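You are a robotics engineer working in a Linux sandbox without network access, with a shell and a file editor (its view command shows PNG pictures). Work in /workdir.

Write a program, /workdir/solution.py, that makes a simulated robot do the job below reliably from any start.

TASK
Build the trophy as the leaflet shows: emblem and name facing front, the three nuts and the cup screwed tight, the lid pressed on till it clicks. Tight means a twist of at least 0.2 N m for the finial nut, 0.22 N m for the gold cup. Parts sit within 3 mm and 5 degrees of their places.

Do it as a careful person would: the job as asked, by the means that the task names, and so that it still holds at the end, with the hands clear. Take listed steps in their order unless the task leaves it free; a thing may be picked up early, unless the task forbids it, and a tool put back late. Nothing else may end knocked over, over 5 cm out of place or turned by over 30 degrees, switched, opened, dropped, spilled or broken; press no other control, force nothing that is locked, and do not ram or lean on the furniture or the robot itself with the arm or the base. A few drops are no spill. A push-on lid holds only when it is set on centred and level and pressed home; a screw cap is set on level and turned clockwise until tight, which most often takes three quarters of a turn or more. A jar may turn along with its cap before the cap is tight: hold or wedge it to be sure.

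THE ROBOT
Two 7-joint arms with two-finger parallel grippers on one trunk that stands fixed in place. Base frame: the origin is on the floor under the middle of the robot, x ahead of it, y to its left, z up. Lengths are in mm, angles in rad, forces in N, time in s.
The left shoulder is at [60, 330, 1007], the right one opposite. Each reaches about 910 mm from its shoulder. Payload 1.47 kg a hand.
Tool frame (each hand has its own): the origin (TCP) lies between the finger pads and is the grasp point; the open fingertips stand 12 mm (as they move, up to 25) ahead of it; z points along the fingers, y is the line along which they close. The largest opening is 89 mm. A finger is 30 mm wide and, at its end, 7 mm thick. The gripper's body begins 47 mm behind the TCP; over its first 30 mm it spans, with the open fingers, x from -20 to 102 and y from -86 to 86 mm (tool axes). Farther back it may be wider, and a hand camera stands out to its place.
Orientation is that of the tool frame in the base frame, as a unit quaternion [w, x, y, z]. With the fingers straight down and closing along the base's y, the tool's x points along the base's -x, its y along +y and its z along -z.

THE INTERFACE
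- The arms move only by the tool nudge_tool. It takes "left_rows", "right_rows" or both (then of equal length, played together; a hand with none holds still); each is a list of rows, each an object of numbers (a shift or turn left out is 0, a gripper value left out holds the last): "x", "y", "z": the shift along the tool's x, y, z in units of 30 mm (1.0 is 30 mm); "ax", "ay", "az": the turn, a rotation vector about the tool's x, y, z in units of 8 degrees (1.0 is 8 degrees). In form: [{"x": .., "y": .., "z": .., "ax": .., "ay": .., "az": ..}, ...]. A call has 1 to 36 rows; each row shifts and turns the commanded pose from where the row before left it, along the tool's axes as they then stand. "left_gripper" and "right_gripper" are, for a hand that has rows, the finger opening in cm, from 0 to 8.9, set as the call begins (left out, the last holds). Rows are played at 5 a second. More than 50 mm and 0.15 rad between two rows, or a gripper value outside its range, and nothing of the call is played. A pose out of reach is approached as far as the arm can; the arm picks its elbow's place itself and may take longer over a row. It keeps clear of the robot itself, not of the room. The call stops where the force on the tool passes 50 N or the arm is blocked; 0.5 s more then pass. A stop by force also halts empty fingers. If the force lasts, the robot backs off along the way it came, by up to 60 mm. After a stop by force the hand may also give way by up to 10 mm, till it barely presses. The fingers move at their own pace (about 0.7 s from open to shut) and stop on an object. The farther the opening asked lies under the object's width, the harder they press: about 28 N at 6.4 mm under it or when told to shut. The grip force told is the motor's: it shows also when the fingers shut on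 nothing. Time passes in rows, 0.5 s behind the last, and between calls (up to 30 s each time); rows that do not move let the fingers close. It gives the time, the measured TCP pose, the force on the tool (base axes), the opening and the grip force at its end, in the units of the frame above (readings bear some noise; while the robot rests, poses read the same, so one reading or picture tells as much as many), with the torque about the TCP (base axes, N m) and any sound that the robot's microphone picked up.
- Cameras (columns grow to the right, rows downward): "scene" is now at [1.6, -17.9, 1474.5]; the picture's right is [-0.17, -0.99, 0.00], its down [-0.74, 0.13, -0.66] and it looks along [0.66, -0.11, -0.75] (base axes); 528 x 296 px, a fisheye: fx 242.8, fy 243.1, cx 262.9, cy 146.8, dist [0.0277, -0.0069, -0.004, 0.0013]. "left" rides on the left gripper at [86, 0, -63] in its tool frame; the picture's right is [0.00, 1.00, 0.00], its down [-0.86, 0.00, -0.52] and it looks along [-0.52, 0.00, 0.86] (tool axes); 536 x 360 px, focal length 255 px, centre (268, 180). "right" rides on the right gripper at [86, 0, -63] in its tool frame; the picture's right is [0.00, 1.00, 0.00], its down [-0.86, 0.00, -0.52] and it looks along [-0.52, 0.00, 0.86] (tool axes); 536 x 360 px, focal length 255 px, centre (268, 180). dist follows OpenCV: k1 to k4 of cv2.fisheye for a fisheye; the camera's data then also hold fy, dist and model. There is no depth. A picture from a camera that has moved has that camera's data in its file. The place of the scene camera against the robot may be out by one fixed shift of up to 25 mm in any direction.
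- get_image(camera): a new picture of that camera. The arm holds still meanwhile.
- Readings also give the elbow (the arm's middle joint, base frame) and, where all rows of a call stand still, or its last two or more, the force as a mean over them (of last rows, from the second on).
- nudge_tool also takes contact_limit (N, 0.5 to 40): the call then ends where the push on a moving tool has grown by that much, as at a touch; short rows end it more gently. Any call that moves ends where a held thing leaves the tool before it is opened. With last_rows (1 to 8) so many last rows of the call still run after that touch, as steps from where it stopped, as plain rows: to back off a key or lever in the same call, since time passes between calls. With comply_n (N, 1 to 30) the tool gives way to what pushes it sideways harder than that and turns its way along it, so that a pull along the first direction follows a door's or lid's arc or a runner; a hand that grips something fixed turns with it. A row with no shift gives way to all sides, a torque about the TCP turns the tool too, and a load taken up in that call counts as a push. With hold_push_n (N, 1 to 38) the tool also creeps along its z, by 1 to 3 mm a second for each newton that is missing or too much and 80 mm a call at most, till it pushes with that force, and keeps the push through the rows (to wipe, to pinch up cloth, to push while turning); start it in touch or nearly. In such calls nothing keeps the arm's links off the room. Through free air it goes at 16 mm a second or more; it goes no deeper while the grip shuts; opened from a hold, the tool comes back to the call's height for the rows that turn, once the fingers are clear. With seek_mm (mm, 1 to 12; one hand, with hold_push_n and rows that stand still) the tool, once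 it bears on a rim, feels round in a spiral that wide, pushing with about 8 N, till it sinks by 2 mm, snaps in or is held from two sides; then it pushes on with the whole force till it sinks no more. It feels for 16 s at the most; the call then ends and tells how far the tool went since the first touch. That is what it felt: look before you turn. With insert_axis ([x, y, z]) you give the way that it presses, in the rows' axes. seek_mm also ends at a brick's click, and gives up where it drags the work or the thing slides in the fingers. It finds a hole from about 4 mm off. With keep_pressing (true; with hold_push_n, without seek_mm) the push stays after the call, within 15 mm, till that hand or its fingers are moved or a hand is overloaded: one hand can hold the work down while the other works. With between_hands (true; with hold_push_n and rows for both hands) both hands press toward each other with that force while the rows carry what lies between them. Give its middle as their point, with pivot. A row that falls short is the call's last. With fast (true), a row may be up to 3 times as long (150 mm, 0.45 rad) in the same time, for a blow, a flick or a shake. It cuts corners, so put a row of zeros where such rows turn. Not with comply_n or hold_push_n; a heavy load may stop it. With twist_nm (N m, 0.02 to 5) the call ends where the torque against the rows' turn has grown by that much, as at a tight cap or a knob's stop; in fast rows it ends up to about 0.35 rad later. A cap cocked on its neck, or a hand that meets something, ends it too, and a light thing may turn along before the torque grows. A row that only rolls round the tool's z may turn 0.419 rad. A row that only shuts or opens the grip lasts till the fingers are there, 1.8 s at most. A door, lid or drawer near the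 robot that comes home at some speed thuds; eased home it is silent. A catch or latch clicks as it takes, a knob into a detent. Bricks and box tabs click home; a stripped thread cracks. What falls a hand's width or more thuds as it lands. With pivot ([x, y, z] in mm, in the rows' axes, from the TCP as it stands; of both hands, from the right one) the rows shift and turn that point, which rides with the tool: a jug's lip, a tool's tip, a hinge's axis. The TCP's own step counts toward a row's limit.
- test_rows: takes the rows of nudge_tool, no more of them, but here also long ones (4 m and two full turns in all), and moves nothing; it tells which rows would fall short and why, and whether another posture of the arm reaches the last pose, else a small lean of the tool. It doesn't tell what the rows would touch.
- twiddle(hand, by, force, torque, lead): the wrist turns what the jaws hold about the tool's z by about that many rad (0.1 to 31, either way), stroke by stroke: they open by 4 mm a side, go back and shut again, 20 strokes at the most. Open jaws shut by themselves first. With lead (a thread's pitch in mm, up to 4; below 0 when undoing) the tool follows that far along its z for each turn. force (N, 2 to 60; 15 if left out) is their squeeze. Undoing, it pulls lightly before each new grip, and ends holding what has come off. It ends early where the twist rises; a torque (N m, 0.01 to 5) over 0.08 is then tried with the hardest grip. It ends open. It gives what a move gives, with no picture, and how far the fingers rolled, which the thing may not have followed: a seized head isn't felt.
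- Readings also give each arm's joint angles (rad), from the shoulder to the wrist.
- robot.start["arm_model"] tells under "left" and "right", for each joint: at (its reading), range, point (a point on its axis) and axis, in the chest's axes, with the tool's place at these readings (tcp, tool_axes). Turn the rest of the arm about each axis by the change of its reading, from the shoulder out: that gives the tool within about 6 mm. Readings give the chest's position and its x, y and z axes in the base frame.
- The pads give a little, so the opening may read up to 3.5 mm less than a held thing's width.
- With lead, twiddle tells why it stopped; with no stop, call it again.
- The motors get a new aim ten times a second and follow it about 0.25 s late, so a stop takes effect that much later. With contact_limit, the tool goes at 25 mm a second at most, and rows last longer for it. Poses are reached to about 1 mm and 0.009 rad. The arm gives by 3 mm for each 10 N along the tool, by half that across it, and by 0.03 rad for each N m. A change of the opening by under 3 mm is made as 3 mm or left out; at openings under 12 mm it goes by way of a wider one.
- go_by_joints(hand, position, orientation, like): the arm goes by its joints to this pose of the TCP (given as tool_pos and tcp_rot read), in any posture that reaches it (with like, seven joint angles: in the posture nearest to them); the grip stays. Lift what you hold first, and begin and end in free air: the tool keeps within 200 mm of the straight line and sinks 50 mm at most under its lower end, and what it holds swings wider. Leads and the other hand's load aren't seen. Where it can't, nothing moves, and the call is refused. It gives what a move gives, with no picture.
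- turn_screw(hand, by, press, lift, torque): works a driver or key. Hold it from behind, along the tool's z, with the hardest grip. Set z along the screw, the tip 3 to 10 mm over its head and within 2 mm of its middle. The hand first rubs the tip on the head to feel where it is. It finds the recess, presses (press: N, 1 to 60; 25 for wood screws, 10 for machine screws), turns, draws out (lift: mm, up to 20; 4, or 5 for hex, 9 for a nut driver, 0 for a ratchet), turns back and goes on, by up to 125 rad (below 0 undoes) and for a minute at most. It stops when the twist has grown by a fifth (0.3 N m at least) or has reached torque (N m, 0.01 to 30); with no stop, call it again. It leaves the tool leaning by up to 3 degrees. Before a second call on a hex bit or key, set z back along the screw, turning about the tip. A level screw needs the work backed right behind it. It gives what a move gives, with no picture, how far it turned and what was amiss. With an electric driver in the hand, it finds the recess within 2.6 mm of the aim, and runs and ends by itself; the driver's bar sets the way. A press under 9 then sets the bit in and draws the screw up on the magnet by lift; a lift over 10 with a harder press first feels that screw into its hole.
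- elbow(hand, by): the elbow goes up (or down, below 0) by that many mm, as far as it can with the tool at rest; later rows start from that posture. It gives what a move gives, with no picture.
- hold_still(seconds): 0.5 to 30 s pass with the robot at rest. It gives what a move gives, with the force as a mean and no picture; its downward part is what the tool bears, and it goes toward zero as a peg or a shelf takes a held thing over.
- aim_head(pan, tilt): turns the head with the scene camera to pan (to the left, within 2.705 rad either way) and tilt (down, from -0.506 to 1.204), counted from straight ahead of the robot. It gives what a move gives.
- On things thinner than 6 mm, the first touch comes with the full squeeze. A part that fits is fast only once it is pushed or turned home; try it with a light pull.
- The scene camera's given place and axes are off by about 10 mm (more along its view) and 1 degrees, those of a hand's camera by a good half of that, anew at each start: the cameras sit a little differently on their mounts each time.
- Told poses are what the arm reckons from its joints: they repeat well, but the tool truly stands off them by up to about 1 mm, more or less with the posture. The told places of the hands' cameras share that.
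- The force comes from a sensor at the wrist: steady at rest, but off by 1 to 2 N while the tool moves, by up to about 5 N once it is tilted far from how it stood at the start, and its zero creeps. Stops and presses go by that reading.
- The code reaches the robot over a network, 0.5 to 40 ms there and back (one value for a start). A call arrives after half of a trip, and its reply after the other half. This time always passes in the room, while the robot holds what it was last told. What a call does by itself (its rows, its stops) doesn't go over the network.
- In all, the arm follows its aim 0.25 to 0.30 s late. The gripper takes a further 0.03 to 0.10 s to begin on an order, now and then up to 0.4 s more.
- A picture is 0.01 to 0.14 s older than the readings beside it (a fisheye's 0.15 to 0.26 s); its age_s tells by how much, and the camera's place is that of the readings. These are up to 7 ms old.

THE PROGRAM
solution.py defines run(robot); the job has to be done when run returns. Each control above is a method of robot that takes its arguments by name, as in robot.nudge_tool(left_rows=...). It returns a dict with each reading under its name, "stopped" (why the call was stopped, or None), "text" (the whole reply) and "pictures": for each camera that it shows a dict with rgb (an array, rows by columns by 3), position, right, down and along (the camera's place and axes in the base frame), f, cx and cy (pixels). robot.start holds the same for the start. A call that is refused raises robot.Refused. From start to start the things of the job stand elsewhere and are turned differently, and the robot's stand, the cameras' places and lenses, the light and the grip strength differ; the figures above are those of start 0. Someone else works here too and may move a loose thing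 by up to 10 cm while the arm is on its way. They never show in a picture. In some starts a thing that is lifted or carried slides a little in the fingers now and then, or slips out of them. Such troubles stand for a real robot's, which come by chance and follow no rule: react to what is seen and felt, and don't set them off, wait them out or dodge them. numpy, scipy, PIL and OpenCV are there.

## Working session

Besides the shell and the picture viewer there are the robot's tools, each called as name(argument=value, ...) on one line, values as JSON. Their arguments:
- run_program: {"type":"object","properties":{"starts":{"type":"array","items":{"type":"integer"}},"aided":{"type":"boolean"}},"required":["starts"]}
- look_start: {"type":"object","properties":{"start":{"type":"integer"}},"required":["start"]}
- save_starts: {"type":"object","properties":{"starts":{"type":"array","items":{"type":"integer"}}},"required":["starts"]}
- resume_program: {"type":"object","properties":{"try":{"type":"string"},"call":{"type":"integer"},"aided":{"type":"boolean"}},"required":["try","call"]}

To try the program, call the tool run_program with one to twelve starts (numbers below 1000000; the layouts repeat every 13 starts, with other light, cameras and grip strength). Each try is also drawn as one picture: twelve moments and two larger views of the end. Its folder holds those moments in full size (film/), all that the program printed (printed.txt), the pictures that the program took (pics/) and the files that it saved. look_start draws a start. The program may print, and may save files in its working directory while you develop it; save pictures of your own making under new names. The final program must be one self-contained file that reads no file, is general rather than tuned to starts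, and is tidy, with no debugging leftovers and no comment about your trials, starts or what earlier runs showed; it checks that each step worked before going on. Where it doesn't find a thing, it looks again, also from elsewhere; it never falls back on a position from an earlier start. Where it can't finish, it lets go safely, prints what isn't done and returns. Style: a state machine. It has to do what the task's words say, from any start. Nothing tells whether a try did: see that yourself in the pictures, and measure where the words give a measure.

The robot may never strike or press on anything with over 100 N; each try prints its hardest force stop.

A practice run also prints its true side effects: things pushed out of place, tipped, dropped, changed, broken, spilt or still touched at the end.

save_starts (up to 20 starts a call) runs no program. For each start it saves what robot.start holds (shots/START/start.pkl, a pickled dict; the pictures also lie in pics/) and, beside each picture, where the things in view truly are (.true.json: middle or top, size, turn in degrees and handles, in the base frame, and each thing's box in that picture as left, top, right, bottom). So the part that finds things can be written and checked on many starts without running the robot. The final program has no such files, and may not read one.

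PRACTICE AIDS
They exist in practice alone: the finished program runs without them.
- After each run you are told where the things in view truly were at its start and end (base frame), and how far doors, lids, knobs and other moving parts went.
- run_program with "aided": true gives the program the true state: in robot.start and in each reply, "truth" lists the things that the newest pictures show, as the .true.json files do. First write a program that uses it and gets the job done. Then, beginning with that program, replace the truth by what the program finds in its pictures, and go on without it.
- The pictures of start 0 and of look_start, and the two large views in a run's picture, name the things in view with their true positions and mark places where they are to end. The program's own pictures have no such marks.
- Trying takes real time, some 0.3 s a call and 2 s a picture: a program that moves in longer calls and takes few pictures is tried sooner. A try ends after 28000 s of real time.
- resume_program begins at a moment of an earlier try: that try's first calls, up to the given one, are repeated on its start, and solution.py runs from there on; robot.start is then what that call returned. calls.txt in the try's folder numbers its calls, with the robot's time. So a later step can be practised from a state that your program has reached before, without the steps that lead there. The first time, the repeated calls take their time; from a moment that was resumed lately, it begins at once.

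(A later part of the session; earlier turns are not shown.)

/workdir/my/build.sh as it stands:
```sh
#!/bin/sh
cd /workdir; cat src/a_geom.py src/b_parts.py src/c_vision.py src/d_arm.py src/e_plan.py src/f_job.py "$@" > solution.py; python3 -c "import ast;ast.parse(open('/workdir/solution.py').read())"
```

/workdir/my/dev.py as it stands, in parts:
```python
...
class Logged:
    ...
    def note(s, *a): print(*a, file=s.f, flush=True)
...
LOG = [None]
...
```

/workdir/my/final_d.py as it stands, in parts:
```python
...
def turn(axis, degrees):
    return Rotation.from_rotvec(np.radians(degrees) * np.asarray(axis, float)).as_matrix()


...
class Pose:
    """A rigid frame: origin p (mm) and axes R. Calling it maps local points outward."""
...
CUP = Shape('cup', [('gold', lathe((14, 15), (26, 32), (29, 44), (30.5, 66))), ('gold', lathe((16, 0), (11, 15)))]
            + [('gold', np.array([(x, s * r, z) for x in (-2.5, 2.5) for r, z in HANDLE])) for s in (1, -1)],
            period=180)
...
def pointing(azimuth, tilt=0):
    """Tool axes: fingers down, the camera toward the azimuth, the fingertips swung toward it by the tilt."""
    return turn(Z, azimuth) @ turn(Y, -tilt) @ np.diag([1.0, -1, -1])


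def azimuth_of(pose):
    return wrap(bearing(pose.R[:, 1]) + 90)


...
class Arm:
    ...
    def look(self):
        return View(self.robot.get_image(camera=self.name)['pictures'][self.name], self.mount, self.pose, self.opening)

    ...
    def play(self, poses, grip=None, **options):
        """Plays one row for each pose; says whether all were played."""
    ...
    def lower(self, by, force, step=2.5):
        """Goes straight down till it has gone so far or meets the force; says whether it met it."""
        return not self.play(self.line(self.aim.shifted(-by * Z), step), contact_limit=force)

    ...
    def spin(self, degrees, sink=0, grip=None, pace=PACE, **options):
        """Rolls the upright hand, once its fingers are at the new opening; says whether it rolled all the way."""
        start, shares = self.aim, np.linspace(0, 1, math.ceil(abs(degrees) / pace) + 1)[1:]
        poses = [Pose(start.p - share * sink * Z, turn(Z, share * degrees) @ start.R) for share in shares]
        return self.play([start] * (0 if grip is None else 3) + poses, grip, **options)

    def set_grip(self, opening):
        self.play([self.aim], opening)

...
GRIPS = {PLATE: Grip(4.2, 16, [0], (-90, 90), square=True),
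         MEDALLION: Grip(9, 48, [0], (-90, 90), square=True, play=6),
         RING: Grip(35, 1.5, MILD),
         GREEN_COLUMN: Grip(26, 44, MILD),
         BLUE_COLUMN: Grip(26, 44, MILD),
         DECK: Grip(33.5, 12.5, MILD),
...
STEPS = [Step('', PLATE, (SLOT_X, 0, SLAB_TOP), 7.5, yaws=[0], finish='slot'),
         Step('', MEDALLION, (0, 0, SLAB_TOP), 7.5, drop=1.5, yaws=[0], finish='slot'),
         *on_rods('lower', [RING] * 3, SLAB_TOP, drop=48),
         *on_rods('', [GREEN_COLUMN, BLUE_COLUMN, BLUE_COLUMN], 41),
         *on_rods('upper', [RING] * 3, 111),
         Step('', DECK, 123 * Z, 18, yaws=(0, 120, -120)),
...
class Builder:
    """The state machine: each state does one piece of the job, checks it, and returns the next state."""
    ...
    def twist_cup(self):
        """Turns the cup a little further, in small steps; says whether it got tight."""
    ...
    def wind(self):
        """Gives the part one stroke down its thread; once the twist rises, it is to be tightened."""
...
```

```bash
cd /workdir && python3 - <<'EOF'
for s in 143,145,142:
    L=[l.split() for l in open(f'runs/052_start{s}/calls.txt') if l[0].isdigit()]
    t=[float(l[1]) for l in L]
    print(s,' '.join(('\n[%s img]'%l[0] if 'get_image' in l[3] else ('tw' if 'twiddle' in l[3] else '')+'%.1f'%(t[i]-t[i-1])) for i,l in enumerate(L) if i>len(L)-230))
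EOF
grep -n "wind" -A45 runs/047_start135/log.txt | tail -50 | cut -c1-200
```

```text
143 0.8 3.7 4.1 3.9 3.7 3.9 3.7 3.7 3.8 3.7 4.2 3.7 4.3 3.7 3.5 tw12.3 1.3 1.0 3.9 
[435 img] 3.1 
[437 img] 0.8 2.2 1.6 1.2 4.1 0.7 2.8 0.7 3.1 1.0 1.3 1.3 
[450 img] 3.7 
[452 img] 1.0 2.4 1.1 1.1 4.6 0.8 0.7 2.8 0.7 1.5 1.0 1.1 1.7 
[466 img] 4.2 
[468 img] 1.0 2.1 1.7 1.1 2.1 
[474 img] 1.2 2.9 0.9 1.4 3.1 
[480 img] 3.8 
[482 img] 3.8 
[484 img] 8.9 
[486 img] 0.9 2.2 1.5 1.2 4.9 
[492 img] 0.8 0.7 0.7 2.9 0.7 2.6 0.7 0.8 3.2 1.4 4.8 3.1 1.4 8.2 3.2 1.4 8.2 3.1 1.4 8.2 3.3 1.4 7.9 3.4 1.4 9.5 3.2 1.4 8.3 3.3 1.4 4.3 0.9 0.9 0.8 0.7 0.8 0.7 0.8 0.7 0.7 0.8 0.7 0.8 0.7 0.7 1.0 0.9 1.0 2.9 
[543 img] 2.5 
[545 img] 2.6 
[547 img] 4.8 
[549 img] 2.7 
[551 img] 1.8 
[553 img] 3.1 1.9 
[556 img] 2.6 
[558 img] 2.6 
[560 img] 4.9 
[562 img] 2.7 
[564 img] 1.8 
[566 img] 2.6 
[568 img] 1.8 
[570 img] 2.6 
[572 img] 1.8 
[574 img] 2.6 
[576 img] 2.9 
[578 img] 4.0 1.9 
[581 img] 2.8 
[583 img] 2.4 
[585 img] 1.9 
[587 img] 0.9 2.2 
[590 img] 1.2 2.1 
[593 img] 4.5 3.6 
[596 img] 3.8 
[598 img] 3.8 
[600 img] 1.6 4.7 
[603 img] 4.7 3.7 
[606 img] 3.1 1.5 1.7 0.7 0.8 1.4 0.9 1.0 0.7 0.7 0.8 0.9 1.0 2.8 
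[621 img] 4.5 
[623 img] 1.0 2.5 0.9 1.1 6.4 0.8 3.9 0.8 0.7 0.7 0.8 0.7 1.0 1.7 0.9 1.4 
[640 img] 3.2 1.2 
[643 img] 5.0
145 0.7 3.1 1.0 1.3 1.1 
[408 img] 3.9 
[410 img] 0.9 2.4 1.7 1.1 4.8 0.7 2.7 0.8 1.5 0.9 1.1 1.2 
[423 img] 3.8 
[425 img] 1.0 2.3 1.4 1.4 1.9 
[431 img] 1.1 2.7 1.0 1.3 3.6 
[437 img] 3.8 
[439 img] 3.8 
[441 img] 2.6 
[443 img] 0.9 2.3 1.6 1.2 3.8 
[449 img] 0.8 2.8 0.7 2.6 0.7 0.8 3.2 1.5 4.7 3.4 1.4 7.9 3.1 1.4 8.2 3.1 1.4 8.1 3.1 1.4 8.2 3.1 1.4 8.9 3.1 1.4 8.2 3.1 1.4 4.3 1.0 0.9 0.7 0.7 0.7 0.8 0.7 0.7 0.7 0.8 0.9 0.9 0.9 3.4 
[494 img] 3.2 
[496 img] 3.4 
[498 img] 4.8 
[500 img] 2.8 
[502 img] 1.7 
[504 img] 2.4 1.8 
[507 img] 2.4 
[509 img] 2.7 
[511 img] 4.8 
[513 img] 2.8 
[515 img] 1.6 
[517 img] 4.0 
[519 img] 3.8 
[521 img] 4.0 
[523 img] 3.3 
[525 img] 3.8 
[527 img] 4.0 
[529 img] 4.1 
[531 img] 3.9 
[533 img] 3.8 
[535 img] 5.4 
[537 img] 2.6 
[539 img] 2.5 
[541 img] 2.6 
[543 img] 1.9 
[545 img] 2.2 
[547 img] 4.7 1.2 
[550 img] 2.5 
[552 img] 3.1 
[554 img] 2.2 
[556 img] 2.5 
[558 img] 1.3 2.1 
[561 img] 5.1 3.6 
[564 img] 3.9 
[566 img] 3.9 
[568 img] 3.8 
[570 img] 4.0 
[572 img] 3.9 
[574 img] 3.2 3.3 
[577 img] 5.6 4.5 
[580 img] 3.0 1.7 1.7 0.7 0.7 3.6 1.4 1.6 0.9 0.9 0.7 0.8 0.7 0.7 0.8 0.7 0.7 0.7 0.7 0.8 0.7 0.7 0.7 1.0 0.9 2.8 
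[607 img] 4.6 
[609 img] 1.0 2.3 0.9 1.1 6.2 0.7 0.8 0.7 4.0 0.8 0.7 0.7 0.7 1.0 0.9 0.9 1.9 
[627 img] 3.1 1.1 
[630 img] 5.1
142 0.7 4.1 4.1 4.0 3.9 4.0 4.4 4.0 4.3 4.0 4.0 4.1 4.0 4.1 3.0 tw13.6 1.4 0.9 1.4 
[440 img] 4.1 
[442 img] 0.9 2.1 1.2 1.2 5.4 0.8 0.8 0.7 3.3 0.7 3.0 0.8 0.8 3.9 4.2 3.7 3.8 3.8 3.8 3.7 4.2 3.8 3.8 3.8 3.7 3.8 3.8 tw7.4 tw19.6 1.3 1.0 1.1 4.8 
[476 img] 3.6 
[478 img] 0.8 2.4 1.7 1.2 4.5 0.7 0.8 2.8 0.8 1.6 0.7 3.0 1.0 1.4 1.9 
[494 img] 4.7 
[496 img] 1.0 2.2 1.2 1.2 4.8 0.8 2.7 0.8 1.7 0.8 1.1 1.0 1.2 1.2 
[511 img] 3.7 
[513 img] 1.0 2.4 1.5 1.2 2.0 
[519 img] 1.2 2.8 1.0 1.4 3.6 
[525 img] 4.0 
[527 img] 3.9 
[529 img] 3.0 
[531 img] 0.9 2.3 1.2 1.2 3.8 
[537 img] 0.9 0.7 3.8 0.7 2.6 0.8 0.8 3.7 1.5 4.8 3.3 1.4 8.6 3.6 1.4 10.6 4.0 1.5 8.2 3.3 1.5 8.1 3.2 1.5 8.9 3.2 1.4 9.0 3.4 1.4 10.0 1.0 1.0 0.7 0.8 0.8 0.8 0.7 0.8 0.8 1.0 0.9 2.1 
[581 img] 4.4 
[583 img] 1.0 2.2 1.2 1.2 3.4 0.9 0.8 1.6 
[592 img] 2.5 
[594 img] 2.7 
[596 img] 4.9 
[598 img] 2.7 
[600 img] 2.4 
[602 img] 2.4 2.7 
[605 img] 2.5 
[607 img] 2.6 
[609 img] 5.0 
[611 img] 3.5 
[613 img] 2.4 
[615 img] 2.6 3.6 
[618 img] 0.8 4.0 
[621 img] 0.8 4.0 
[624 img] 2.5 4.8 
[627 img] 4.2 
[629 img] 1.0 2.3 1.8 1.1 6.1 0.8 4.2 0.7 0.8 0.8 0.8 1.0 0.9 1.8 1.2 
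[645 img] 3.2 1.1 
[648 img] 5.2
708-527 nu r rows=4 > [634.7, -53.3, 971.0] F [0.8, 0.2, 0.0] Mz 0.0 w 40.8 t 1015.2 
709-== inspect [15]  
710-528 nu r rows=3 gripp=8.9 > [633.8, -53.2, 990.9] F [1.5, 1.3, 0.3] Mz 0.0 w 88.8 t 1017.1 
--
784:== wind [17]  
785-580 nu r rows=12 gripp=7.78 > [634.9, -53.3, 1014.6] F [0.8, 0.7, 0.2] Mz 0.01 w 78.1 t 1105.0 
786-581 nu r rows=4 conta=5 > [634.8, -53.2, 992.5] F [0.7, 0.4, 0.2] Mz 0.02 w 78.1 t 1106.4 
787-582 nu r rows=7 twist=0.13 gripp=4.08 > [634.8, -53.7, 992.6] F [-1.4, -1.6, 0.4] Mz 0.04 w 60.8 t 1108.8 
788-583 nu r rows=12 gripp=7.78 > [634.2, -52.3, 1014.7] F [0.6, 0.6, 0.3] Mz 0.01 w 78.1 t 1111.9 
789-584 nu r rows=4 conta=5 > [634.9, -53.1, 992.4] F [0.7, 0.5, 0.2] Mz 0.01 w 78.1 t 1113.4 
790-585 nu r rows=11 twist=0.13 gripp=4.08 > [634.3, -53.4, 992.0] F [-1.4, -1.8, 1.6] Mz 0.06 w 60.8 t 1116.9 
791-586 nu r rows=12 gripp=7.78 > [635.0, -53.2, 1012.8] F [0.7, 0.6, 0.1] Mz 0.01 w 78.1 t 1120.1 
792-587 nu r rows=4 conta=5 > [634.2, -53.1, 992.0] F [0.6, 0.8, 0.2] Mz 0.01 w 78.1 t 1121.5 
793-588 nu r rows=11 twist=0.13 gripp=4.08 > [634.2, -53.6, 991.0] F [0.7, 0.1, 0.3] Mz -0.02 w 60.8 t 1124.6 
794-589 nu r rows=12 gripp=7.78 > [634.7, -53.3, 1013.2] F [0.4, 0.6, 0.4] Mz 0.01 w 78.1 t 1128.0 
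795-590 nu r rows=4 conta=5 > [634.9, -53.7, 990.8] F [0.6, 0.6, 0.2] Mz 0.02 w 78.1 t 1129.4 
796-591 nu r rows=11 twist=0.13 gripp=4.08 > [633.9, -53.4, 990.1] F [-1.9, -0.4, 0.3] Mz 0.04 w 60.8 t 1132.6 
797-592 nu r rows=12 gripp=7.78 > [634.5, -53.8, 1012.1] F [0.6, 0.3, -0.1] Mz 0.0 w 78.1 t 1135.7 
798-593 nu r rows=4 conta=5 > [634.2, -53.3, 989.7] F [0.7, 0.6, 0.4] Mz 0.02 w 78.1 t 1137.1 
799-594 nu r rows=11 twist=0.13 gripp=4.08 > [634.3, -53.6, 989.3] F [2.3, 1.5, 0.4] Mz 0.06 w 60.8 t 1140.3 
800-595 nu r rows=12 gripp=7.78 > [634.3, -53.2, 1011.0] F [0.7, 0.7, 0.2] Mz 0.02 w 78.1 t 1143.6 
801-596 nu r rows=4 conta=5 > [634.7, -52.9, 988.9] F [0.6, 0.8, 0.4] Mz 0.02 w 78.1 t 1145.0 
802-597 nu r rows=11 twist=0.13 gripp=4.08 > [634.2, -53.4, 988.6] F [2.0, 2.1, 0.3] Mz 0.04 w 60.8 t 1148.2 
803-598 nu r rows=12 gripp=7.78 > [634.5, -52.9, 1011.2] F [0.8, 0.8, 0.9] Mz 0.01 w 78.1 t 1151.4 
804-599 nu r rows=4 conta=5 > [634.7, -53.6, 988.0] F [0.3, 1.0, 0.1] Mz 0.02 w 78.1 t 1152.9 
805-600 nu r rows=11 twist=0.13 gripp=4.08 > [633.9, -53.2, 988.4] F [-1.9, 0.2, 2.7] Mz 0.05 w 60.8 t 1155.8 
806-601 nu r rows=12 gripp=7.78 > [634.7, -54.2, 1009.6] F [0.9, 0.9, 0.3] Mz 0.02 w 78.1 t 1159.2 
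807-602 nu r rows=4 conta=5 > [634.5, -54.2, 987.1] F [0.4, 0.7, 0.2] Mz 0.02 w 78.1 t 1160.7 
808-603 nu r rows=11 twist=0.13 gripp=4.08 > [634.1, -53.6, 987.2] F [1.5, 1.8, 0.2] Mz -0.15 w 60.8 t 1164.0 stopped in row 11 (right hand): the torque grew by the amount asked
809-== tighten [17]  
810-604 nu r rows=1 gripp=6.88 > [634.1, -53.6, 987.1] F [0.7, 0.8, 0.3] Mz 0.02 w 68.8 t 1165.0 
811-605 nu r rows=1 gripp=4.08 > [634.1, -53.6, 987.3] F [-0.3, -0.2, 1.1] Mz -0.04 w 60.8 t 1165.9 
812-606 nu r rows=1 > [634.1, -53.6, 987.3] F [2.7, 1.9, 0.4] Mz 0.36 w 60.8 t 1166.7 
813-607 nu r rows=1 > [634.1, -53.6, 987.3] F [0.7, -0.3, 0.5] Mz 0.41 w 60.8 t 1167.4 
814-608 nu r rows=1 > [634.1, -53.5, 987.2] F [0.1, 0.0, 1.9] Mz 0.3 w 60.8 t 1168.2 
815-609 nu r rows=1 > [634.1, -53.5, 987.2] F [1.7, 1.1, 0.5] Mz 0.44 w 60.8 t 1168.9 
816-610 nu r rows=1 gripp=7.78 > [634.1, -53.7, 987.3] F [0.7, 0.9, 0.3] Mz 0.02 w 78.1 t 1169.9 
817-611 nu r rows=2 > [633.9, -53.8, 1009.0] F [0.7, 0.9, 0.2] Mz 0.01 w 78.1 t 1171.0 
818-== inspect [17]  
819-612 nu r rows=8 gripp=8.9 > [633.7, -53.5, 1049.1] F [1.5, 1.8, -0.1] Mz -0.02 w 88.8 t 1173.2 
820-613 picture right
821-    locate deck 0.81/122 at [634.9 -53.9 897. ] yaw -0.1 lean 0.0 moved [ 0.3 -0.7  0. ] [([634.0, -54.0, 897.0], -91.0, 0)]
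822-    shows cup 0.85/186 at [634.9 -53.5 956. ] yaw -84.5 lean 0.0 moved [-0.   0.3  0. ] 
823-== choose [18]  real 1683
824-== fetch [18] right lid [ 704.6 -422.9  758.5] lean 0 top>0 yaw 0 | w 14.6 az -15 tilt 0 -> lid 
825-614 nu r rows=18 gripp=3.26 > [706.8, -422.5, 838.9] F [0.7, 0.8, 0.2] Mz 0.01 w 32.8 t 1178.6 
826-615 picture right
827-    shows lid 1.00/120 at [ 704.4 -423.6  758.5] yaw 0.0 lean 0.0 moved [-0.1 -0.7  0. ] [([704.0, -424.0, 758.0], -68.0, 0)]
828-616 nu r rows=2 > [706.1, -423.7, 824.3] F [0.7, 0.8, 0.3] Mz 0.02 w 32.8 t 1179.6 
829-617 nu r rows=9 conta=5 > [706.4, -423.9, 782.9] F [0.8, 0.8, 0.6] Mz 0.01 w 32.8 t 1181.9 
```

```bash
cd /workdir && sed -n 1,140p src/e_plan.py
```

```text
# ---------------------------------------------------------------- the leaflet

class Grip:
    """A way to hold a part: its width there, the fingertips' height on it, and how the hand may stand to it.

    `bearings` are the hand's azimuths against the part's own axes, None if any will do.
    `square` tells that the fingers turn the part square to themselves; `play` is how far they open to let go.
    """

    def __init__(self, width, low, tilts, bearings=None, square=False, play=10):
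        self.width, self.low, self.tilts = width, low, tilts
        self.bearings, self.square, self.play = bearings, square, play
        self.opening, self.margin = min(width + 18, 89), 3  # on the way there; the least room round the hand

    def tool(self, part, azimuth, tilt):
        back, R = np.clip(tilt / 3.5, -8, 8), pointing(azimuth, tilt)
        height = self.low + (16 - abs(back)) * abs(math.sin(math.radians(tilt)))
        return Pose(part.p + height * Z - R @ (-back, 0, fingertip(self.width)), R)

    def tilted(self, tilts):
        return Grip(self.width, self.low, tilts, self.bearings, self.square, self.play)


class Clasp(Grip):
    """A way to hold a part however it lies: about a point of its axis, closing across that axis or along it.

    `lean` is how far from upright the part may be let go, and still come to stand.
    """

    def __init__(self, width, height, lean=0, bearings=range(0, 360, 15), lengthwise=False):
        super().__init__(width, height, range(-180, 180, 10), (0, 180) if lengthwise else bearings, square=True)
        self.centre, self.lean, self.axes = height * Z, lean, turn(X, 90 * lengthwise)
        self.opening = min(width + (28 if width > 50 else 16), 89)
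        aside, depth = np.array(list(itertools.product((0, 6, -6, 10, -10, 13, -13, 15, -15), (10, 7, 5, 3, 1.2)))).T
        self.offsets = np.c_[aside, 0 * aside, fingertip(width) - depth]  # where that point may lie between the pads
        self.firmness = np.minimum(16 - abs(aside), 7) + np.minimum(depth, 7)

    def narrowed(self):
        """The same hold for tight places."""
        clasp = copy.copy(self)
        clasp.opening, clasp.margin, clasp.tilts = self.width + 8, 1, range(-180, 180, 5)
        return clasp


class Pinch(Clasp):
    """A way to hold a thing askew, by whatever stands out most on two opposite sides as it lies.

    `stagger` is how far these two places lie off the line along which the fingers close.
    """

    def __init__(self, thing, azimuth):
        axes = thing.pose.R.T @ turn(Z, azimuth)
        points = thing.shape.skin @ axes
        a, b = (points[abs(points[:, 1] - end) < 0.7].mean(0) for end in (points[:, 1].min(), points[:, 1].max()))
        super().__init__(b[1] - a[1], 0, bearings=(0, 180))
        self.centre, self.axes, self.stagger = axes @ (a + b) / 2, axes, flat((b - a)[::2]) / 2
        aside, _, back = self.offsets.T
        on_pads = np.minimum(15 - abs(aside), fingertip(self.width) - back) > self.stagger
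        self.offsets, self.firmness = self.offsets[on_pads], self.firmness[on_pads]


MILD, ANY = (0, 8, 16, 24, 32), (0, 8, 16, 24, 32, 40, 44, 48, -12, -24)
GRIPS = {PLATE: Grip(4.2, 16, [0], (-90, 90), square=True),
         MEDALLION: Grip(9, 48, [0], (-90, 90), square=True, play=6),
         RING: Grip(35, 1.5, MILD),
         GREEN_COLUMN: Grip(26, 44, MILD),
         BLUE_COLUMN: Grip(26, 44, MILD),
         DECK: Grip(33.5, 12.5, MILD),
         NUT: Grip(25.7, 3, [0]),
         STEM: Grip(30.8, 1.5, MILD),
         COLLAR: Grip(29, 1.5, MILD),
         CUP: Grip(60.8, 45, [0], [*range(60, 121, 15), *range(-120, -59, 15)], play=17),
         LID: Grip(14.6, 18.5, MILD)}
SHIFTING_GRIPS = {shape: grip.tilted(ANY) for shape, grip in GRIPS.items() if shape is not PLATE}
SHIFTING_GRIPS[MEDALLION] = Grip(42, 26, ANY, (0, 180), square=True)
SHIFTING_GRIPS[CUP] = Grip(60.8, 50, ANY, [*range(45, 136, 9), *range(-135, -44, 9)])
COLUMN_CLASPS = Clasp(26, 56), Clasp(26, 42), Clasp(26, 25), Clasp(69.8, 35, lengthwise=True)
CLASPS = {PLATE: [Clasp(4.2, 26, 0, (-90, 90)), *(Clasp(80, height, 0, (0, 180)) for height in (20, 32))],
          MEDALLION: [Clasp(9, 50, 0, (-90, 90)), Clasp(42, 35.7, 10, (0, 180)), Clasp(22, 9, 10, (0, 90, 180, 270))],
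          RING: [Clasp(35, 6, 50), Clasp(11.7, 6, lengthwise=True)],
          GREEN_COLUMN: COLUMN_CLASPS,
          BLUE_COLUMN: COLUMN_CLASPS,
          DECK: [Clasp(33.5, 22.5, 10)],
          NUT: [Clasp(25.7, 7, 40)],
          STEM: [Clasp(30.8, 3, 30)],
          COLLAR: [Clasp(29, 5, 50), Clasp(9.7, 5, lengthwise=True)],
          CUP: [Clasp(60.8, 56, 10), Clasp(60.8, 64.5, 10)],
          LID: [Clasp(60.4, 6.5, 50), Clasp(14.6, 26, 20)]}


class Step:
    """One part to fit. `seat` is its place on the base; `entry` is how far above that it meets its rod, slot or thread.

    `drop` is how far above the seat the hand has to stop; `yaws` are the turns at which the part may be set on.
    """

    def __init__(self, where, shape, seat, entry, drop=0, yaws=range(-165, 166, 15), finish='slide'):
        self.name, self.shape, self.seat = f'{where} {shape.name}'.strip(), shape, np.array(seat, float)
        self.entry, self.drop, self.yaws, self.finish = entry, drop, yaws, finish


def on_rods(tier, shapes, height, **details):
    return [Step(f'{tier} {where}'.strip(), shape, rod + height * Z, ROD_TOP - height, **details)
            for where, shape, rod in zip(('rear', 'right', 'left'), shapes, RODS)]


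STEPS = [Step('', PLATE, (SLOT_X, 0, SLAB_TOP), 7.5, yaws=[0], finish='slot'),
         Step('', MEDALLION, (0, 0, SLAB_TOP), 7.5, drop=1.5, yaws=[0], finish='slot'),
         *on_rods('lower', [RING] * 3, SLAB_TOP, drop=48),
         *on_rods('', [GREEN_COLUMN, BLUE_COLUMN, BLUE_COLUMN], 41),
         *on_rods('upper', [RING] * 3, 111),
         Step('', DECK, 123 * Z, 18, yaws=(0, 120, -120)),
         *on_rods('', [NUT] * 3, DECK_TOP, drop=8.5, yaws=[160], finish='screw'),
         Step('', STEM, 147.5 * Z, 43.5),
         Step('', COLLAR, 173.3 * Z, 17.7),
         Step('', CUP, 183 * Z, 8, drop=8, yaws=[34], finish='screw'),
         Step('', LID, 244.2 * Z, 4.8, finish='press')]


# ---------------------------------------------------------------- planning

WORK = np.array([635, -56, 0])  # where the base is within an upright hand's reach, and still wholly on the table
FRONT, RIGHT, LEFT = 546, -630, 590  # the table's edges
PICK_HOVER, SEAT_HOVER = 55, 14


class Bench:
    """What is known of the table: the base with the parts fitted to it, the loose things, the leaflet behind."""

    def __init__(self):
        self.table, self.base, self.fitted, self.loose = 740, None, [], []
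        self.seated = False  # the next step's part has been left at its seat
        self.drags = 0  # how often the base has been drawn toward the work place
        self.deck_shift = np.zeros(3)  # the deck has some play on the rods
        self.passing = []  # things that are about where they are taken to be, and have yet to be looked at
        self.last_held = {}  # for each kind, its pose when it last left the fingers
        self.failures = []  # the stances of plans that went wrong
        self.dead_ends = []  # the spots that were searched in vain
```

```bash
cd /workdir && sed -n 140,530p src/e_plan.py
```

```text
        self.dead_ends = []  # the spots that were searched in vain
        self.ys = np.arange(-60, 520, 12)
        self.back = np.full(len(self.ys), 765.0)  # up to this x, the table is known to be free of the leaflet

    @property
    def step(self):
        return STEPS[len(self.fitted)]

    @property
    def complete(self):
        return len(self.fitted) == len(STEPS)

    def seat(self, step, yaw=0):
        on_deck = step.seat[2] > 120 and flat(step.seat) < 1
        return (self.base.pose @ upright(step.seat, yaw)).shifted(self.deck_shift * on_deck)

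    @property
    def trophy(self):
        return [self.base] + [Thing(step.shape, self.seat(step)) for step in self.fitted] if self.base else []

    @property
    def on_seat(self):
        return [Thing(self.step.shape, self.seat(self.step, self.step.yaws[0]))] if self.seated else []

    @property
    def known(self):
        return self.trophy + self.on_seat + self.loose

    def solids(self, things=None):
        return [points for thing in (self.known if things is None else things) for points in thing.solids]

    def obstacles(self, without=None):
        leaflet = [np.c_[self.back + 0.55 * h, self.ys, np.full(len(self.ys), self.table + h)]
                   for h in range(0, 300, 12)]
        handles = [way for part in self.trophy + self.on_seat if part.shape is CUP for way in all_ways_round(part, 20)]
        things = self.known + self.passing + handles
        return np.vstack(leaflet + [thing.skin for thing in things if thing is not without])

    def surroundings(self, thing):
        """The obstacles that rise above the level on which a thing rests."""
        points = self.obstacles(thing)
        return points[points[:, 2] > thing.bottom + 0.2]

    def depth(self, y):
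        """The x up to which the table is known to be free of the leaflet."""
        return np.interp(y, self.ys, self.back, left=2000)

    def missing(self):
        """The kinds of which not every one is accounted for."""
        shapes = [thing.shape for thing in self.trophy + self.loose]
        return [kind for kind, count in KIT.items() if shapes.count(kind) < count]

    def lacking(self):
        return [kind for kind in self.missing() if kind is not HOLDER]

    def add(self, thing):
        """Takes over a thing that has been found; says whether one of its kind was missing."""
        x, y, _ = thing.middle
        if thing.shape is FULL_HOLDER:
            return self.add(Thing(HOLDER, thing.pose)) and self.add(Thing(PLATE, thing.pose.shifted(6 * Z)))
        if thing.shape not in self.missing() or not (FRONT - 15 < x < 1000 and RIGHT < y < LEFT + 90):
            return False
        if self.in_holder(thing):
            thing.pose.p[2] = self.table + 6
        for level in self.table + SLAB_TOP, self.table + DECK_TOP:
            if abs(thing.bottom - level) < 3:
                thing.pose = thing.pose.shifted((level - thing.bottom) * Z)
        if thing.shape is PLATE and thing.pose.lean > 45 and PLATE in self.last_held:  # it topples over its long edge
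            thing = max(thing, thing.flipped(X), key=lambda plate: plate.pose.R[:, 1] @ self.last_held[PLATE].R[:, 1])
        if thing.shape is BASE:
            self.base = thing
        else:
            self.loose.append(thing)
            self.back = np.maximum(self.back, x + 25 - 0.35 * abs(self.ys - y))
        return True

    def in_holder(self, thing):
        return thing.shape is PLATE and thing.pose.lean < 1 and any(
            flat(thing.pose.p - holder.pose.p) < 6 for holder in self.spares(HOLDER))

    def confirm(self, views, thing, covers=()):
        """Says whether the views show a loose thing at its place, and sets that place right if so."""
        if not self.in_holder(thing):
            return shows(views, thing, covers)
        whole = Thing(FULL_HOLDER, thing.pose.shifted(-6 * Z))
        there = shows(views, whole, covers)
        thing.pose = whole.pose.shifted(6 * Z)
        return there

    def forget(self, thing):
        self.loose = [other for other in self.loose if other is not thing]

    def doubt(self, thing):
        """Has a loose thing looked for anew."""
        if thing in self.loose:
            self.forget(thing)
            self.passing = [thing]

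    def review(self, views):
        """Drops the things that the views no longer show, and adds the missing ones that can only stand upright."""
        known = self.known

        def stays(thing):
            others = [other for other in known if other is not thing and other.shape not in (BASE, DECK, HOLDER)]
            return self.confirm(views, thing, self.solids(others))

        self.loose = list(filter(stays, self.loose))
        if self.base and not self.fitted and not self.seated and not stays(self.base):
            self.base = None
        kinds = [kind for kind in self.missing() if kind in (BASE, HOLDER)] if known else LAID_OUT
        if HOLDER in kinds and PLATE in self.missing():
            kinds.append(FULL_HOLDER)
        for thing in survey(views, kinds, self.table, coloured_solids(self.trophy + self.loose)):
            self.add(thing)

    def resting_places(self):
        """Points just above the table, and all over the trophy."""
        table = box(np.arange(FRONT - 5, 960, 5), np.arange(RIGHT, LEFT + 90, 5), self.table + np.array([3, 12, 21]))
        span = np.arange(-100, 101, 5)
        return np.vstack([table, self.base.pose(box(span, span, np.arange(33, 160, 9)))])

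    def spares(self, shape):
        return [thing for thing in self.loose if thing.shape is shape]

    def fallen(self):
        return [thing for thing in self.loose if thing.pose.lean > 1 or thing.pose.p[2] > self.table + 8]

    def neighbours(self, thing):
        """The loose things that stand close to this one, the nearest first."""
        tree = cKDTree(thing.skin[:, :2])
        gaps = {other: tree.query(other.skin[:, :2])[0].min() for other in self.loose if other is not thing}
        return sorted((other for other in gaps if gaps[other] < 40), key=gaps.get)

    def zone(self, centre, radius):
        """A round patch of the table, short of the leaflet."""
        points = lathe((radius, self.table), at=centre * (1, 1, 0))
        points[:, 0] = np.minimum(points[:, 0], self.depth(points[:, 1]))
        return points

    @property
    def base_placed(self):
        """Whether the base stands near enough to the work place; the last few millimetres are hard to take out."""
        off = max(flat((self.base.pose.p - WORK) * (1, 0.5, 0)), abs(self.base.pose.yaw))
        return bool(self.fitted) or off < min(2 + self.drags, 6)

    def sweep(self):
        """The corners of the base where it stands and at the work place."""
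        corners = box((-88, 82), (-81, 81), [0])
        return np.vstack([self.base.pose(corners), corners + WORK + self.table * Z])

    def sweep_gap(self, points):
        sides = ConvexHull(self.sweep()[:, :2]).equations
        return (points[..., :2] @ sides[:, :2].T + sides[:, 2]).max(-1)

    def in_the_way(self):
        """The loose things that the base would push, or that would be hard to take from beside the trophy."""
        return [thing for thing in self.loose if self.sweep_gap(thing.skin).min() < (-2 if thing.shape is DECK else 10)
                or flat(thing.pose.p - WORK) < 138]

    def free_spots(self, thing, arm):
        """Places for a thing that leave room round it and that the arm reaches with an upright hand, the best first."""
        radius = thing.shape.radius
        spots = box(np.arange(FRONT, 780, 15), np.arange(RIGHT, 500, 15), [self.table])
        gaps = cKDTree(self.obstacles(thing)[:, :2]).query(spots[:, :2])[0]
        gaps = np.min([gaps, spots[:, 0] - FRONT, spots[:, 1] - RIGHT], 0) - radius
        merits = np.minimum(gaps, 45) - 0.05 * np.linalg.norm(spots - thing.pose.p, axis=1)
        apart = (np.linalg.norm((spots - WORK)[:, :2], axis=1) > 150 + radius) & (self.sweep_gap(spots) > 35 + radius)
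        for i in np.argsort(-merits):
            if apart[i] and gaps[i] > 15 and arm.slack(Pose(spots[i] + 150 * Z, pointing(0))) > 15:
                yield spots[i]

    def route(self, arm, goal, opening):
        """The lowest clear way to a pose, as the poses of its rise and those of the rest."""
        points = self.obstacles()
        tree = cKDTree(points) if arm.load else None
        hanging = arm.load.skin if arm.load else box((-16, 16), (-50, 50), [25])

        def gap(poses, width):
            gaps = [arm.room(pose, width, points) for pose in poses]
            gaps += [tree.query(pose(hanging), distance_upper_bound=25)[0].min() for pose in poses if tree]
            return min(gaps, default=25)

        best, tried = (4, None), None
        for height in range(40 if arm.load else 85, 400, 15):
            lifts = [max(self.table + height - end(hanging)[:, 2].min(), 0) for end in (arm.aim, goal)]
            if lifts == tried:
                continue
            tried, first, last = lifts, arm.aim.shifted(lifts[0] * Z), goal.shifted(lifts[1] * Z)
            rise, over, fall = ([arm.within_reach(pose) for pose in arm.line(b, step, a)] if needed else []
                                for a, b, step, needed in ((arm.aim, first, 22, lifts[0]), (first, last, 30, True),
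                                                           (last, goal, 22, lifts[1])))
            least = min(gap(over, max(opening, arm.opening)), gap(rise, arm.opening) + 9, gap(fall, opening) + 9)
            if least > best[0]:
                best = least, (rise, over + fall)
            if least > 12:
                break
        if best[1] is None:
            raise Trouble(f'there is no clear way for the {arm.name} hand')
        return best[1]


class Plan:
    """How an arm takes a thing, and where it takes it: to a step's seat, or to a spot on the table in some attitude."""

    def __init__(self, arm, thing, grip, tool, attitude=np.eye(3)):
        self.arm, self.thing, self.grip, self.attitude = arm, thing, grip, attitude
        self.step = self.place = None
        any_way_round = not thing.shape.period and not isinstance(grip, Clasp)
        self.facing = upright((0, 0, 0), (azimuth_of(tool) - thing.pose.yaw) * any_way_round)
        self.hold = tool.inverse @ self.part
        self.stance = thing.shape, arm, round(tilt_of(tool.R) / 8), round(azimuth_of(tool) / 30)

    @property
    def part(self):
        """The part's pose where it is; a round one that stands counts as facing the hand's way."""
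        return self.thing.pose @ self.facing

    @property
    def tool(self):
        return self.part @ self.hold.inverse

    @property
    def manner(self):
        """What all plans share that hold the part alike."""
        return self.arm, self.thing.shape, *np.round(self.hold.R, 2).flat


def feasible(bench, options):
    """Of the options (effort, plan), those within reach: the ones with ample room first, and among them the easiest."""
    rated = []
    for effort, plan in options:
        arm, tool = plan.arm, plan.tool
        slack = min(arm.slack(tool), arm.slack(tool.shifted(PICK_HOVER * Z)))
        if slack > 1:
            effort += (0.08 * abs(azimuth_of(tool) - arm.radial(tool.p)) + max(12 - slack, 0)
                       + 0.05 * abs(tool.p[1] - arm.shoulder[1]) + 0.1 * flat(plan.part.p - WORK)
                       + 5 * bench.failures.count(plan.stance))
            rated.append((effort, plan))
    obstacles, tight = functools.cache(bench.surroundings), []
    for _, plan in sorted(rated, key=lambda entry: entry[0]):
        tools = [plan.tool.shifted(h * Z) for h in (0, 28, PICK_HOVER)]
        gap = min(plan.arm.room(tool, plan.grip.opening, obstacles(plan.thing)) for tool in tools)
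        if gap > 13:
            yield plan
        elif gap > plan.grip.margin:
            tight.append((gap - bench.failures.count(plan.stance), plan))
    for _, plan in sorted(tight, key=lambda entry: -entry[0]):
        yield plan


def picks(arms, things, grip):
    """The options for taking one of these standing things."""
    for thing, arm, tilt in itertools.product(things, arms, grip.tilts):
        for azimuth in [thing.pose.yaw + b for b in grip.bearings] if grip.bearings else range(-165, 166, 15):
            yield abs(tilt), Plan(arm, thing, grip, grip.tool(thing.pose, azimuth, tilt))


def rightings(bench, arms, thing, clasps, lean):
    """The options for taking a fallen thing so that it can be set down with this lean; with none, it is to stand."""
    shape, points, floor, stand = thing.shape, thing.skin, thing.bottom, lean < 1

    def passes(tool, clasp):
        return clearance(tool, clasp.width + 8, points) > 0.5 and all(
            clearance(tool.shifted(h * Z), clasp.opening, points) > 1.5 for h in (0, 10, 20, 35))

    for clasp in clasps:
        for aside, angle in itertools.product(clasp.bearings, clasp.tilts):
            grasp = clasp.axes @ pointing(aside, angle)  # the tool's axes in the part's
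            first = thing.pose.R @ grasp
            if abs(first[2, 1]) > 0.55 or not -36 < tilt_of(first) < 82:
                continue
            ways = {}
            for last in (pointing(0, tilt) for tilt in range(-30, 81, 10)):
                place = laid(shape, bench.table * Z, last @ grasp.T)
                if place.lean > clasp.lean + 1 if stand else abs(place.lean - lean) > 6:
                    continue
                effort = (tilt_of(first) ** 2 + tilt_of(last) ** 2) / 150
                effort += 0.3 * place.lean * stand + 60 * abs(first[2, 1])
                spare = np.min([pose(clasp.centre)[2] - clasp.offsets @ R[2] - underhang(R, clasp.width) - level
                                for pose, R, level in ((thing.pose, first, floor), (place, last, bench.table))], 0)
                for i in np.flatnonzero(spare > 0.4):
                    way = effort - 3 * clasp.firmness[i], i, place.R
                    ways[clasp.offsets[i, 0]] = min(way, ways.get(clasp.offsets[i, 0], way), key=lambda w: w[0])
            for effort, i, attitude in sorted(ways.values(), key=lambda w: w[0]):
                tool = Pose(thing.pose(clasp.centre) - first @ clasp.offsets[i], first)
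                if passes(tool, clasp):
                    yield from ((effort, Plan(arm, thing, clasp, tool, attitude)) for arm in arms)
                    break


def landing(arm, hold, opening, places, heights, obstacles):
    """The best of these poses for a held part that has to pass through the heights above it; None if none will do."""
    best = -np.inf, None
    for place in places:
        tools = [(place @ hold.inverse).shifted(h * Z) for h in heights]
        slack = min(map(arm.slack, tools))
        if slack > 0:
            gap = min(arm.room(tool, opening, obstacles) for tool in tools)
            merit = min(gap, 12) + min(slack, 12) / 2 - 0.03 * abs(azimuth_of(tools[0]) - arm.radial(place.p))
            if gap > 1 and merit > best[0]:
                best = merit, place
    return best[1]


def first_with_place(plans, place_for):
    """The first of the plans for which a place is found; None if there is none."""
    failed = set()
    for plan in plans:
        if plan.manner not in failed:
            plan.place = place_for(plan)
            if plan.place:
                return plan
            failed.add(plan.manner)
    return None


def plan_step(bench, arms, step, spares):
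    """A plan that takes a spare part straight to the step's seat."""
    grip, seats = GRIPS[step.shape], [bench.seat(step, yaw) for yaw in step.yaws]

    def seat_for(plan):
        plan.step = step
        return landing(plan.arm, plan.hold, grip.width + grip.play, seats, (step.drop, step.entry + SEAT_HOVER),
                       bench.obstacles(plan.thing))

    def wound_back(options):  # the wrist needs room to turn the part, and should have it from the time it takes it
        for effort, plan in options:
            azimuth = plan.hold.inverse.yaw + step.yaws[0]
            if azimuth > 0:
                yield effort + 0.15 * abs(azimuth - azimuth_of(plan.tool)), plan

    options = picks(arms, spares, grip)
    return first_with_place(feasible(bench, wound_back(options) if step.finish == 'screw' else options), seat_for)


def spot_for(bench, arms, plan):
    """Where the plan's part can be set down, handy for what is to be done with it next; None if nowhere."""
    arm, thing, obstacles = plan.arm, plan.thing, bench.obstacles(plan.thing)
    home = arms[1] if thing.shape in (DECK, NUT, STEM, COLLAR, CUP, LID) else arms[0]

    def any_way(*_):
        return range(-180, 180, 20)

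    def top_aside(spot, user):  # the top of a lying part points to where a hand can lean over to take it
        hands = [Pose(spot + 25 * Z, pointing(user.radial(spot) + aside, -30))
                 for aside in (-100, -70, -40, 40, 70, 100)]
        return [azimuth_of(hand) - bearing(plan.attitude[:, 2]) for hand in hands
                if user.slack(hand.shifted(70 * Z)) > 5 and user.room(hand, 89, obstacles) > 10]

    users = [home] + [arm] * (isinstance(plan.grip, Clasp) and arm is not home)
    for yaws, user in itertools.product([top_aside] * (Pose(R=plan.attitude).lean > 60) + [any_way], users):
        for spot in itertools.islice(bench.free_spots(thing, user), 50):
            places = [laid(thing.shape, spot, turn(Z, yaw) @ plan.attitude) for yaw in yaws(spot, user)]
            place = landing(arm, plan.hold, plan.grip.opening, places, (0, PICK_HOVER), obstacles)
            if place:
                return place
    return None


def plan_shift(bench, arms, things):
    """A plan that sets one of these standing things down at a handier place."""
    plans = (plan for thing in things if thing.shape in SHIFTING_GRIPS and thing not in bench.fallen()
             for plan in feasible(bench, picks(arms, [thing], SHIFTING_GRIPS[thing.shape])))
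    return first_with_place(plans, functools.partial(spot_for, bench, arms))


def plan_clasping(bench, arms, thing, clasps, leans):
    plans = (plan for lean in leans for variants in (clasps, map(Clasp.narrowed, clasps))
             for plan in feasible(bench, rightings(bench, arms, thing, variants, lean)))
    return first_with_place(plans, functools.partial(spot_for, bench, arms))


def plan_righting(bench, arms, thing):
    """A plan that stands a fallen thing up, or else lays it down so that it can be stood up next."""
    lean = thing.pose.lean
    return plan_clasping(bench, arms, thing, CLASPS[thing.shape], (0, lean if abs(lean - 90) < 20 else 90))


def plan_freeing(bench, arms, thing):
    """A plan that makes room round a thing: its neighbours go, or else the thing itself, just as it lies."""
    pinches = [Pinch(thing, azimuth) for azimuth in range(0, 180, 10)
               if np.ptp(thing.skin @ turn(Z, azimuth) @ Y) < 78]
    firm = [pinch for pinch in pinches if pinch.stagger < 0.27 * pinch.width]
    return (plan_shift(bench, arms, bench.neighbours(thing))
            or plan_clasping(bench, arms, thing, firm, [thing.pose.lean]))
```

```bash
cd /workdir && cat > my/x135.py <<'EOF'

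def run(robot):
    import types
    r = LOG[0] = Logged(robot); r.troubles = 0; b = Builder(r); arm = b.arm = b.arms[1]
    b.plan = types.SimpleNamespace(step=STEPS[17], grip=GRIPS[CUP])
    def tr():
        arm.look(); r.note('   az %.1f aim z %.2f' % (azimuth_of(arm.pose), arm.aim.p[2]), [(o['name'], o['centre'], o['yaw']) for o in r.truth if o['name'] in ('trophy deck', 'gold cup')])
    arm.set_grip(78); arm.aim = Pose((634.5, -53.3, 986.4), pointing(152))
    for k in range(4):
        start = arm.aim
        arm.play([start] * 3 + [Pose(start.p + 22 * Z, turn(Z, -a) @ start.R) for a in np.linspace(0, 180, 9)], 78)
        arm.lower(22, 5, 5.5)
        arm.spin(180, -0.625, 40)
        tr()
    while True:
        nxt = b.wind(); tr()
        if nxt != b.wind:
            r.note(arm.text[-420:])
            if b.twist_cup(): break
    tr()
    arm.set_grip(78)
    tr()
EOF
my/build.sh my/dev.py my/x135.py
```

```text
(no output)
```

resume_program(try="046_start135", call=532, aided=true)

```text
start 135: the program ran to its end; ended at 1151 s after 46 calls; force stops 0; side effects: none; picture: runs/053_start135/film.png
truly, at the start (base frame, mm): gold ring middle [603.0, 39.0, 746.0], turned -82.0 degrees; gold ring middle [629.0, 107.0, 746.0], turned -109.0 degrees; blue column middle [734.0, 136.0, 775.0], turned -103.0 degrees; gold ring middle [604.0, 183.0, 746.0], turned -89.0 degrees; gold ring middle [672.0, 173.0, 746.0], turned -83.0 degrees; blue column middle [745.0, 195.0, 775.0], turned -102.0 degrees; gold ring middle [616.0, 294.0, 746.0], turned -82.0 degrees; gold ring middle [614.0, 239.0, 746.0], turned -91.0 degrees; green column middle [739.0, 284.0, 775.0], turned -100.0 degrees; emblem medallion middle [698.0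, 376.0, 768.0], turned -84.0 degrees; name plate middle [609.0, 385.0, 763.0], turned -110.0 degrees; trophy deck middle [782.0, -225.0, 774.0], turned -83.0 degrees; cup stem middle [628.0, -327.0, 753.0], turned -106.0 degrees; green collar middle [607.0, -445.0, 745.0], turned -96.0 degrees; finial nut middle [598.0, -131.0, 753.0], turned -113.0 degrees; finial nut middle [652.0, -179.0, 753.0], turned -93.0 degrees
truly, at the end (base frame, mm): blue column middle [596.0, -97.0, 816.0], turned -99.0 degrees; blue column middle [615.0, 2.0, 816.0], turned -98.0 degrees; name plate middle [562.0, -39.0, 786.0], turned -100.0 degrees; trophy deck middle [634.0, -53.0, 897.0], turned -101.0 degrees; cup stem middle [634.0, -54.0, 900.0], turned -87.0 degrees; green collar middle [634.0, -53.0, 918.0], turned -61.0 degrees; finial nut middle [615.0, 2.0, 886.0], turned -119.0 degrees; finial nut middle [691.0, -64.0, 886.0], turned -107.0 degrees; finial nut middle [596.0, -97.0, 886.0], turned -20.0 degrees; gold cup middle [634.0, -53.0, 956.0], turned -3.0 degrees; cup lid middle [704.0, -424.0, 758.0], turned -68.0 degrees; trophy base middle [632.0, -52.0, 811.0], turned -101.0 degrees; plate holder middle [612.0, 385.0, 747.0], turned -110.0 degrees; leaflet middle [924.0, 329.0, 873.0], turned -99.0 degrees
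```

```bash
cd /workdir && cut -c1-260 runs/053_start135/log.txt | grep -v picture
```

```text
1 nu r rows=1 gripp=7.8 > [634.7, -53.6, 986.1] F [0.8, 0.6, 0.1] Mz 0.01 w 78.1 t 1049.0 
2 nu r rows=12 gripp=7.8 > [635.1, -53.6, 1008.1] F [0.9, 0.6, 0.2] Mz 0.02 w 78.1 t 1052.2 
3 nu r rows=4 conta=5 > [634.7, -53.6, 986.5] F [0.7, 0.3, 0.1] Mz 0.02 w 78.1 t 1053.6 
4 nu r rows=11 gripp=4.0 > [632.9, -51.8, 987.5] F [-1.3, 2.4, 0.2] Mz -0.03 w 60.8 t 1056.5 
   az 152.1 aim z 987.02 [('trophy deck', [634.0, -53.0, 897.0], -101.0), ('gold cup', [634.0, -53.0, 956.0], -150.0)]
6 nu r rows=12 gripp=7.8 > [634.9, -54.1, 1009.4] F [0.7, 0.4, 0.2] Mz 0.01 w 78.1 t 1059.8 
7 nu r rows=4 conta=5 > [634.6, -53.8, 987.4] F [0.7, 0.5, 0.2] Mz 0.02 w 78.1 t 1061.2 
8 nu r rows=11 gripp=4.0 > [632.7, -51.6, 988.5] F [0.2, 4.0, 0.8] Mz -0.02 w 60.8 t 1064.3 
   az 152.1 aim z 987.65 [('trophy deck', [634.0, -53.0, 897.0], -101.0), ('gold cup', [634.0, -53.0, 957.0], 29.0)]
10 nu r rows=12 gripp=7.8 > [634.7, -54.2, 1009.9] F [0.6, 0.3, -0.1] Mz 0.01 w 78.1 t 1067.8 
11 nu r rows=4 conta=5 > [634.5, -54.0, 988.2] F [0.6, 0.5, 0.1] Mz 0.01 w 78.1 t 1069.2 
12 nu r rows=11 gripp=4.0 > [632.7, -51.7, 989.2] F [-0.6, 3.6, 0.8] Mz -0.03 w 60.8 t 1072.3 
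   az 152.0 aim z 988.27 [('trophy deck', [634.0, -53.0, 897.0], -101.0), ('gold cup', [634.0, -53.0, 958.0], -151.0)]
14 nu r rows=12 gripp=7.8 > [634.6, -53.7, 1010.5] F [0.4, 0.5, 0.1] Mz 0.02 w 78.1 t 1076.2 
15 nu r rows=4 conta=5 > [634.6, -53.6, 988.4] F [0.7, 0.4, 0.2] Mz 0.02 w 78.1 t 1077.6 
16 nu r rows=11 gripp=4.0 > [632.8, -51.9, 989.8] F [-3.1, 1.4, 0.7] Mz -0.03 w 60.8 t 1080.8 
   az 152.3 aim z 988.90 [('trophy deck', [634.0, -53.0, 897.0], -101.0), ('gold cup', [634.0, -53.0, 958.0], 29.0)]
== wind [0]  
18 nu r rows=36 twist=0.13 gripp=4.08 > [634.8, -53.0, 989.0] F [3.8, 4.1, 0.1] Mz 0.05 w 60.8 t 1089.8 
   az -27.5 aim z 988.27 [('trophy deck', [634.0, -53.0, 897.0], -101.0), ('gold cup', [634.0, -53.0, 958.0], -151.0)]
20 nu r rows=12 gripp=7.78 > [634.4, -53.7, 1011.8] F [0.7, 0.7, -0.1] Mz 0.01 w 78.1 t 1094.0 
21 nu r rows=4 conta=5 > [634.4, -53.7, 989.5] F [0.6, 0.5, 0.3] Mz 0.02 w 78.1 t 1095.4 
22 nu r rows=36 twist=0.13 gripp=4.08 > [632.9, -52.0, 989.2] F [-3.7, 1.0, 0.3] Mz 0.07 w 60.8 t 1106.0 
   az -27.3 aim z 987.65 [('trophy deck', [634.0, -53.0, 897.0], -101.0), ('gold cup', [634.0, -53.0, 957.0], 30.0)]
24 nu r rows=12 gripp=7.78 > [634.6, -53.3, 1011.8] F [0.7, 0.4, 0.2] Mz 0.04 w 78.1 t 1109.2 
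25 nu r rows=4 conta=5 > [634.8, -54.0, 989.8] F [0.6, 0.5, 0.1] Mz 0.01 w 78.1 t 1110.6 
26 nu r rows=36 twist=0.13 gripp=4.08 > [632.6, -51.8, 989.1] F [-5.4, 0.4, 0.9] Mz 0.06 w 60.8 t 1120.8 
   az -27.3 aim z 987.02 [('trophy deck', [634.0, -53.0, 897.0], -101.0), ('gold cup', [634.0, -53.0, 956.0], -151.0)]
28 nu r rows=12 gripp=7.78 > [634.8, -53.1, 1011.3] F [0.6, 0.6, 0.1] Mz 0.01 w 78.1 t 1124.4 
29 nu r rows=4 conta=5 > [634.3, -54.1, 989.3] F [0.5, 0.5, 0.4] Mz 0.02 w 78.1 t 1125.8 
30 nu r rows=36 twist=0.13 gripp=4.08 > [633.4, -52.2, 989.1] F [-3.9, 1.8, 0.2] Mz 0.06 w 60.8 t 1135.2 
   az -27.2 aim z 986.40 [('trophy deck', [634.0, -53.0, 897.0], -101.0), ('gold cup', [634.0, -53.0, 956.0], 29.0)]
32 nu r rows=12 gripp=7.78 > [635.3, -53.7, 1011.6] F [0.7, 0.7, 0.1] Mz 0.02 w 78.1 t 1139.6 
33 nu r rows=4 conta=5 > [634.7, -53.8, 989.6] F [0.6, 0.7, 0.2] Mz 0.01 w 78.1 t 1141.0 
34 nu r rows=36 twist=0.13 gripp=4.08 > [634.7, -53.5, 989.7] F [-1.1, 0.1, 2.0] Mz -0.14 w 60.8 t 1143.6 stopped in row 9 (right hand): the torque grew by the amount asked
   az 126.8 aim z 989.70 [('trophy deck', [634.0, -53.0, 897.0], -101.0), ('gold cup', [634.0, -53.0, 956.0], 3.0)]
.2
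right_joint angles: [0.202, 0.641, 0.401, 1.124, -0.236, 1.419, -1.648]
right_elbow: [265.0, -266.9, 1213.0]
right joints allow a turn about the tool's z of: [5.061, -1.571]
chest position: [-0.1, -0.1, 1007.0]
chest axes: [[1.0, 0.0, 0.0], [0.0, 1.0, 0.0], [0.0, 0.0, 1.0]]
head pan, tilt: [-0.201, 1.004]
stopped in row 9 (right hand): the torque grew by the amount asked; the commanded pose is now the measured one
36 nu r rows=1 gripp=6.88 > [634.7, -53.5, 989.7] F [0.7, 0.7, 0.3] Mz 0.02 w 68.8 t 1144.6 
37 nu r rows=1 gripp=4.08 > [634.7, -53.5, 989.8] F [0.6, 0.9, 0.5] Mz 0.09 w 60.8 t 1145.6 
38 nu r rows=1 > [634.7, -53.5, 989.7] F [-0.1, -0.4, 2.6] Mz 0.2 w 60.8 t 1146.3 
39 nu r rows=1 > [634.7, -53.6, 989.7] F [1.9, 1.4, 0.4] Mz 0.3 w 60.8 t 1147.1 
40 nu r rows=1 > [634.7, -53.6, 989.6] F [-1.2, -0.4, 3.0] Mz 0.29 w 60.8 t 1147.8 
41 nu r rows=1 > [634.7, -53.6, 989.6] F [1.0, 1.1, 1.6] Mz 0.3 w 60.8 t 1148.5 
42 nu r rows=1 > [634.6, -53.6, 989.5] F [0.4, 1.2, 0.4] Mz 0.4 w 60.8 t 1149.3 
43 nu r rows=1 > [634.6, -53.6, 989.5] F [-0.2, -0.3, 2.2] Mz 0.43 w 60.8 t 1150.0 
   az 121.0 aim z 989.70 [('trophy deck', [634.0, -53.0, 897.0], -101.0), ('gold cup', [634.0, -53.0, 956.0], -3.0)]
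45 nu r rows=1 gripp=7.8 > [634.7, -53.6, 989.3] F [0.6, 0.9, 0.3] Mz 0.02 w 78.1 t 1151.1 
   az 120.3 aim z 989.70 [('trophy deck', [634.0, -53.0, 897.0], -101.0), ('gold cup', [634.0, -53.0, 956.0], -3.0)]
```

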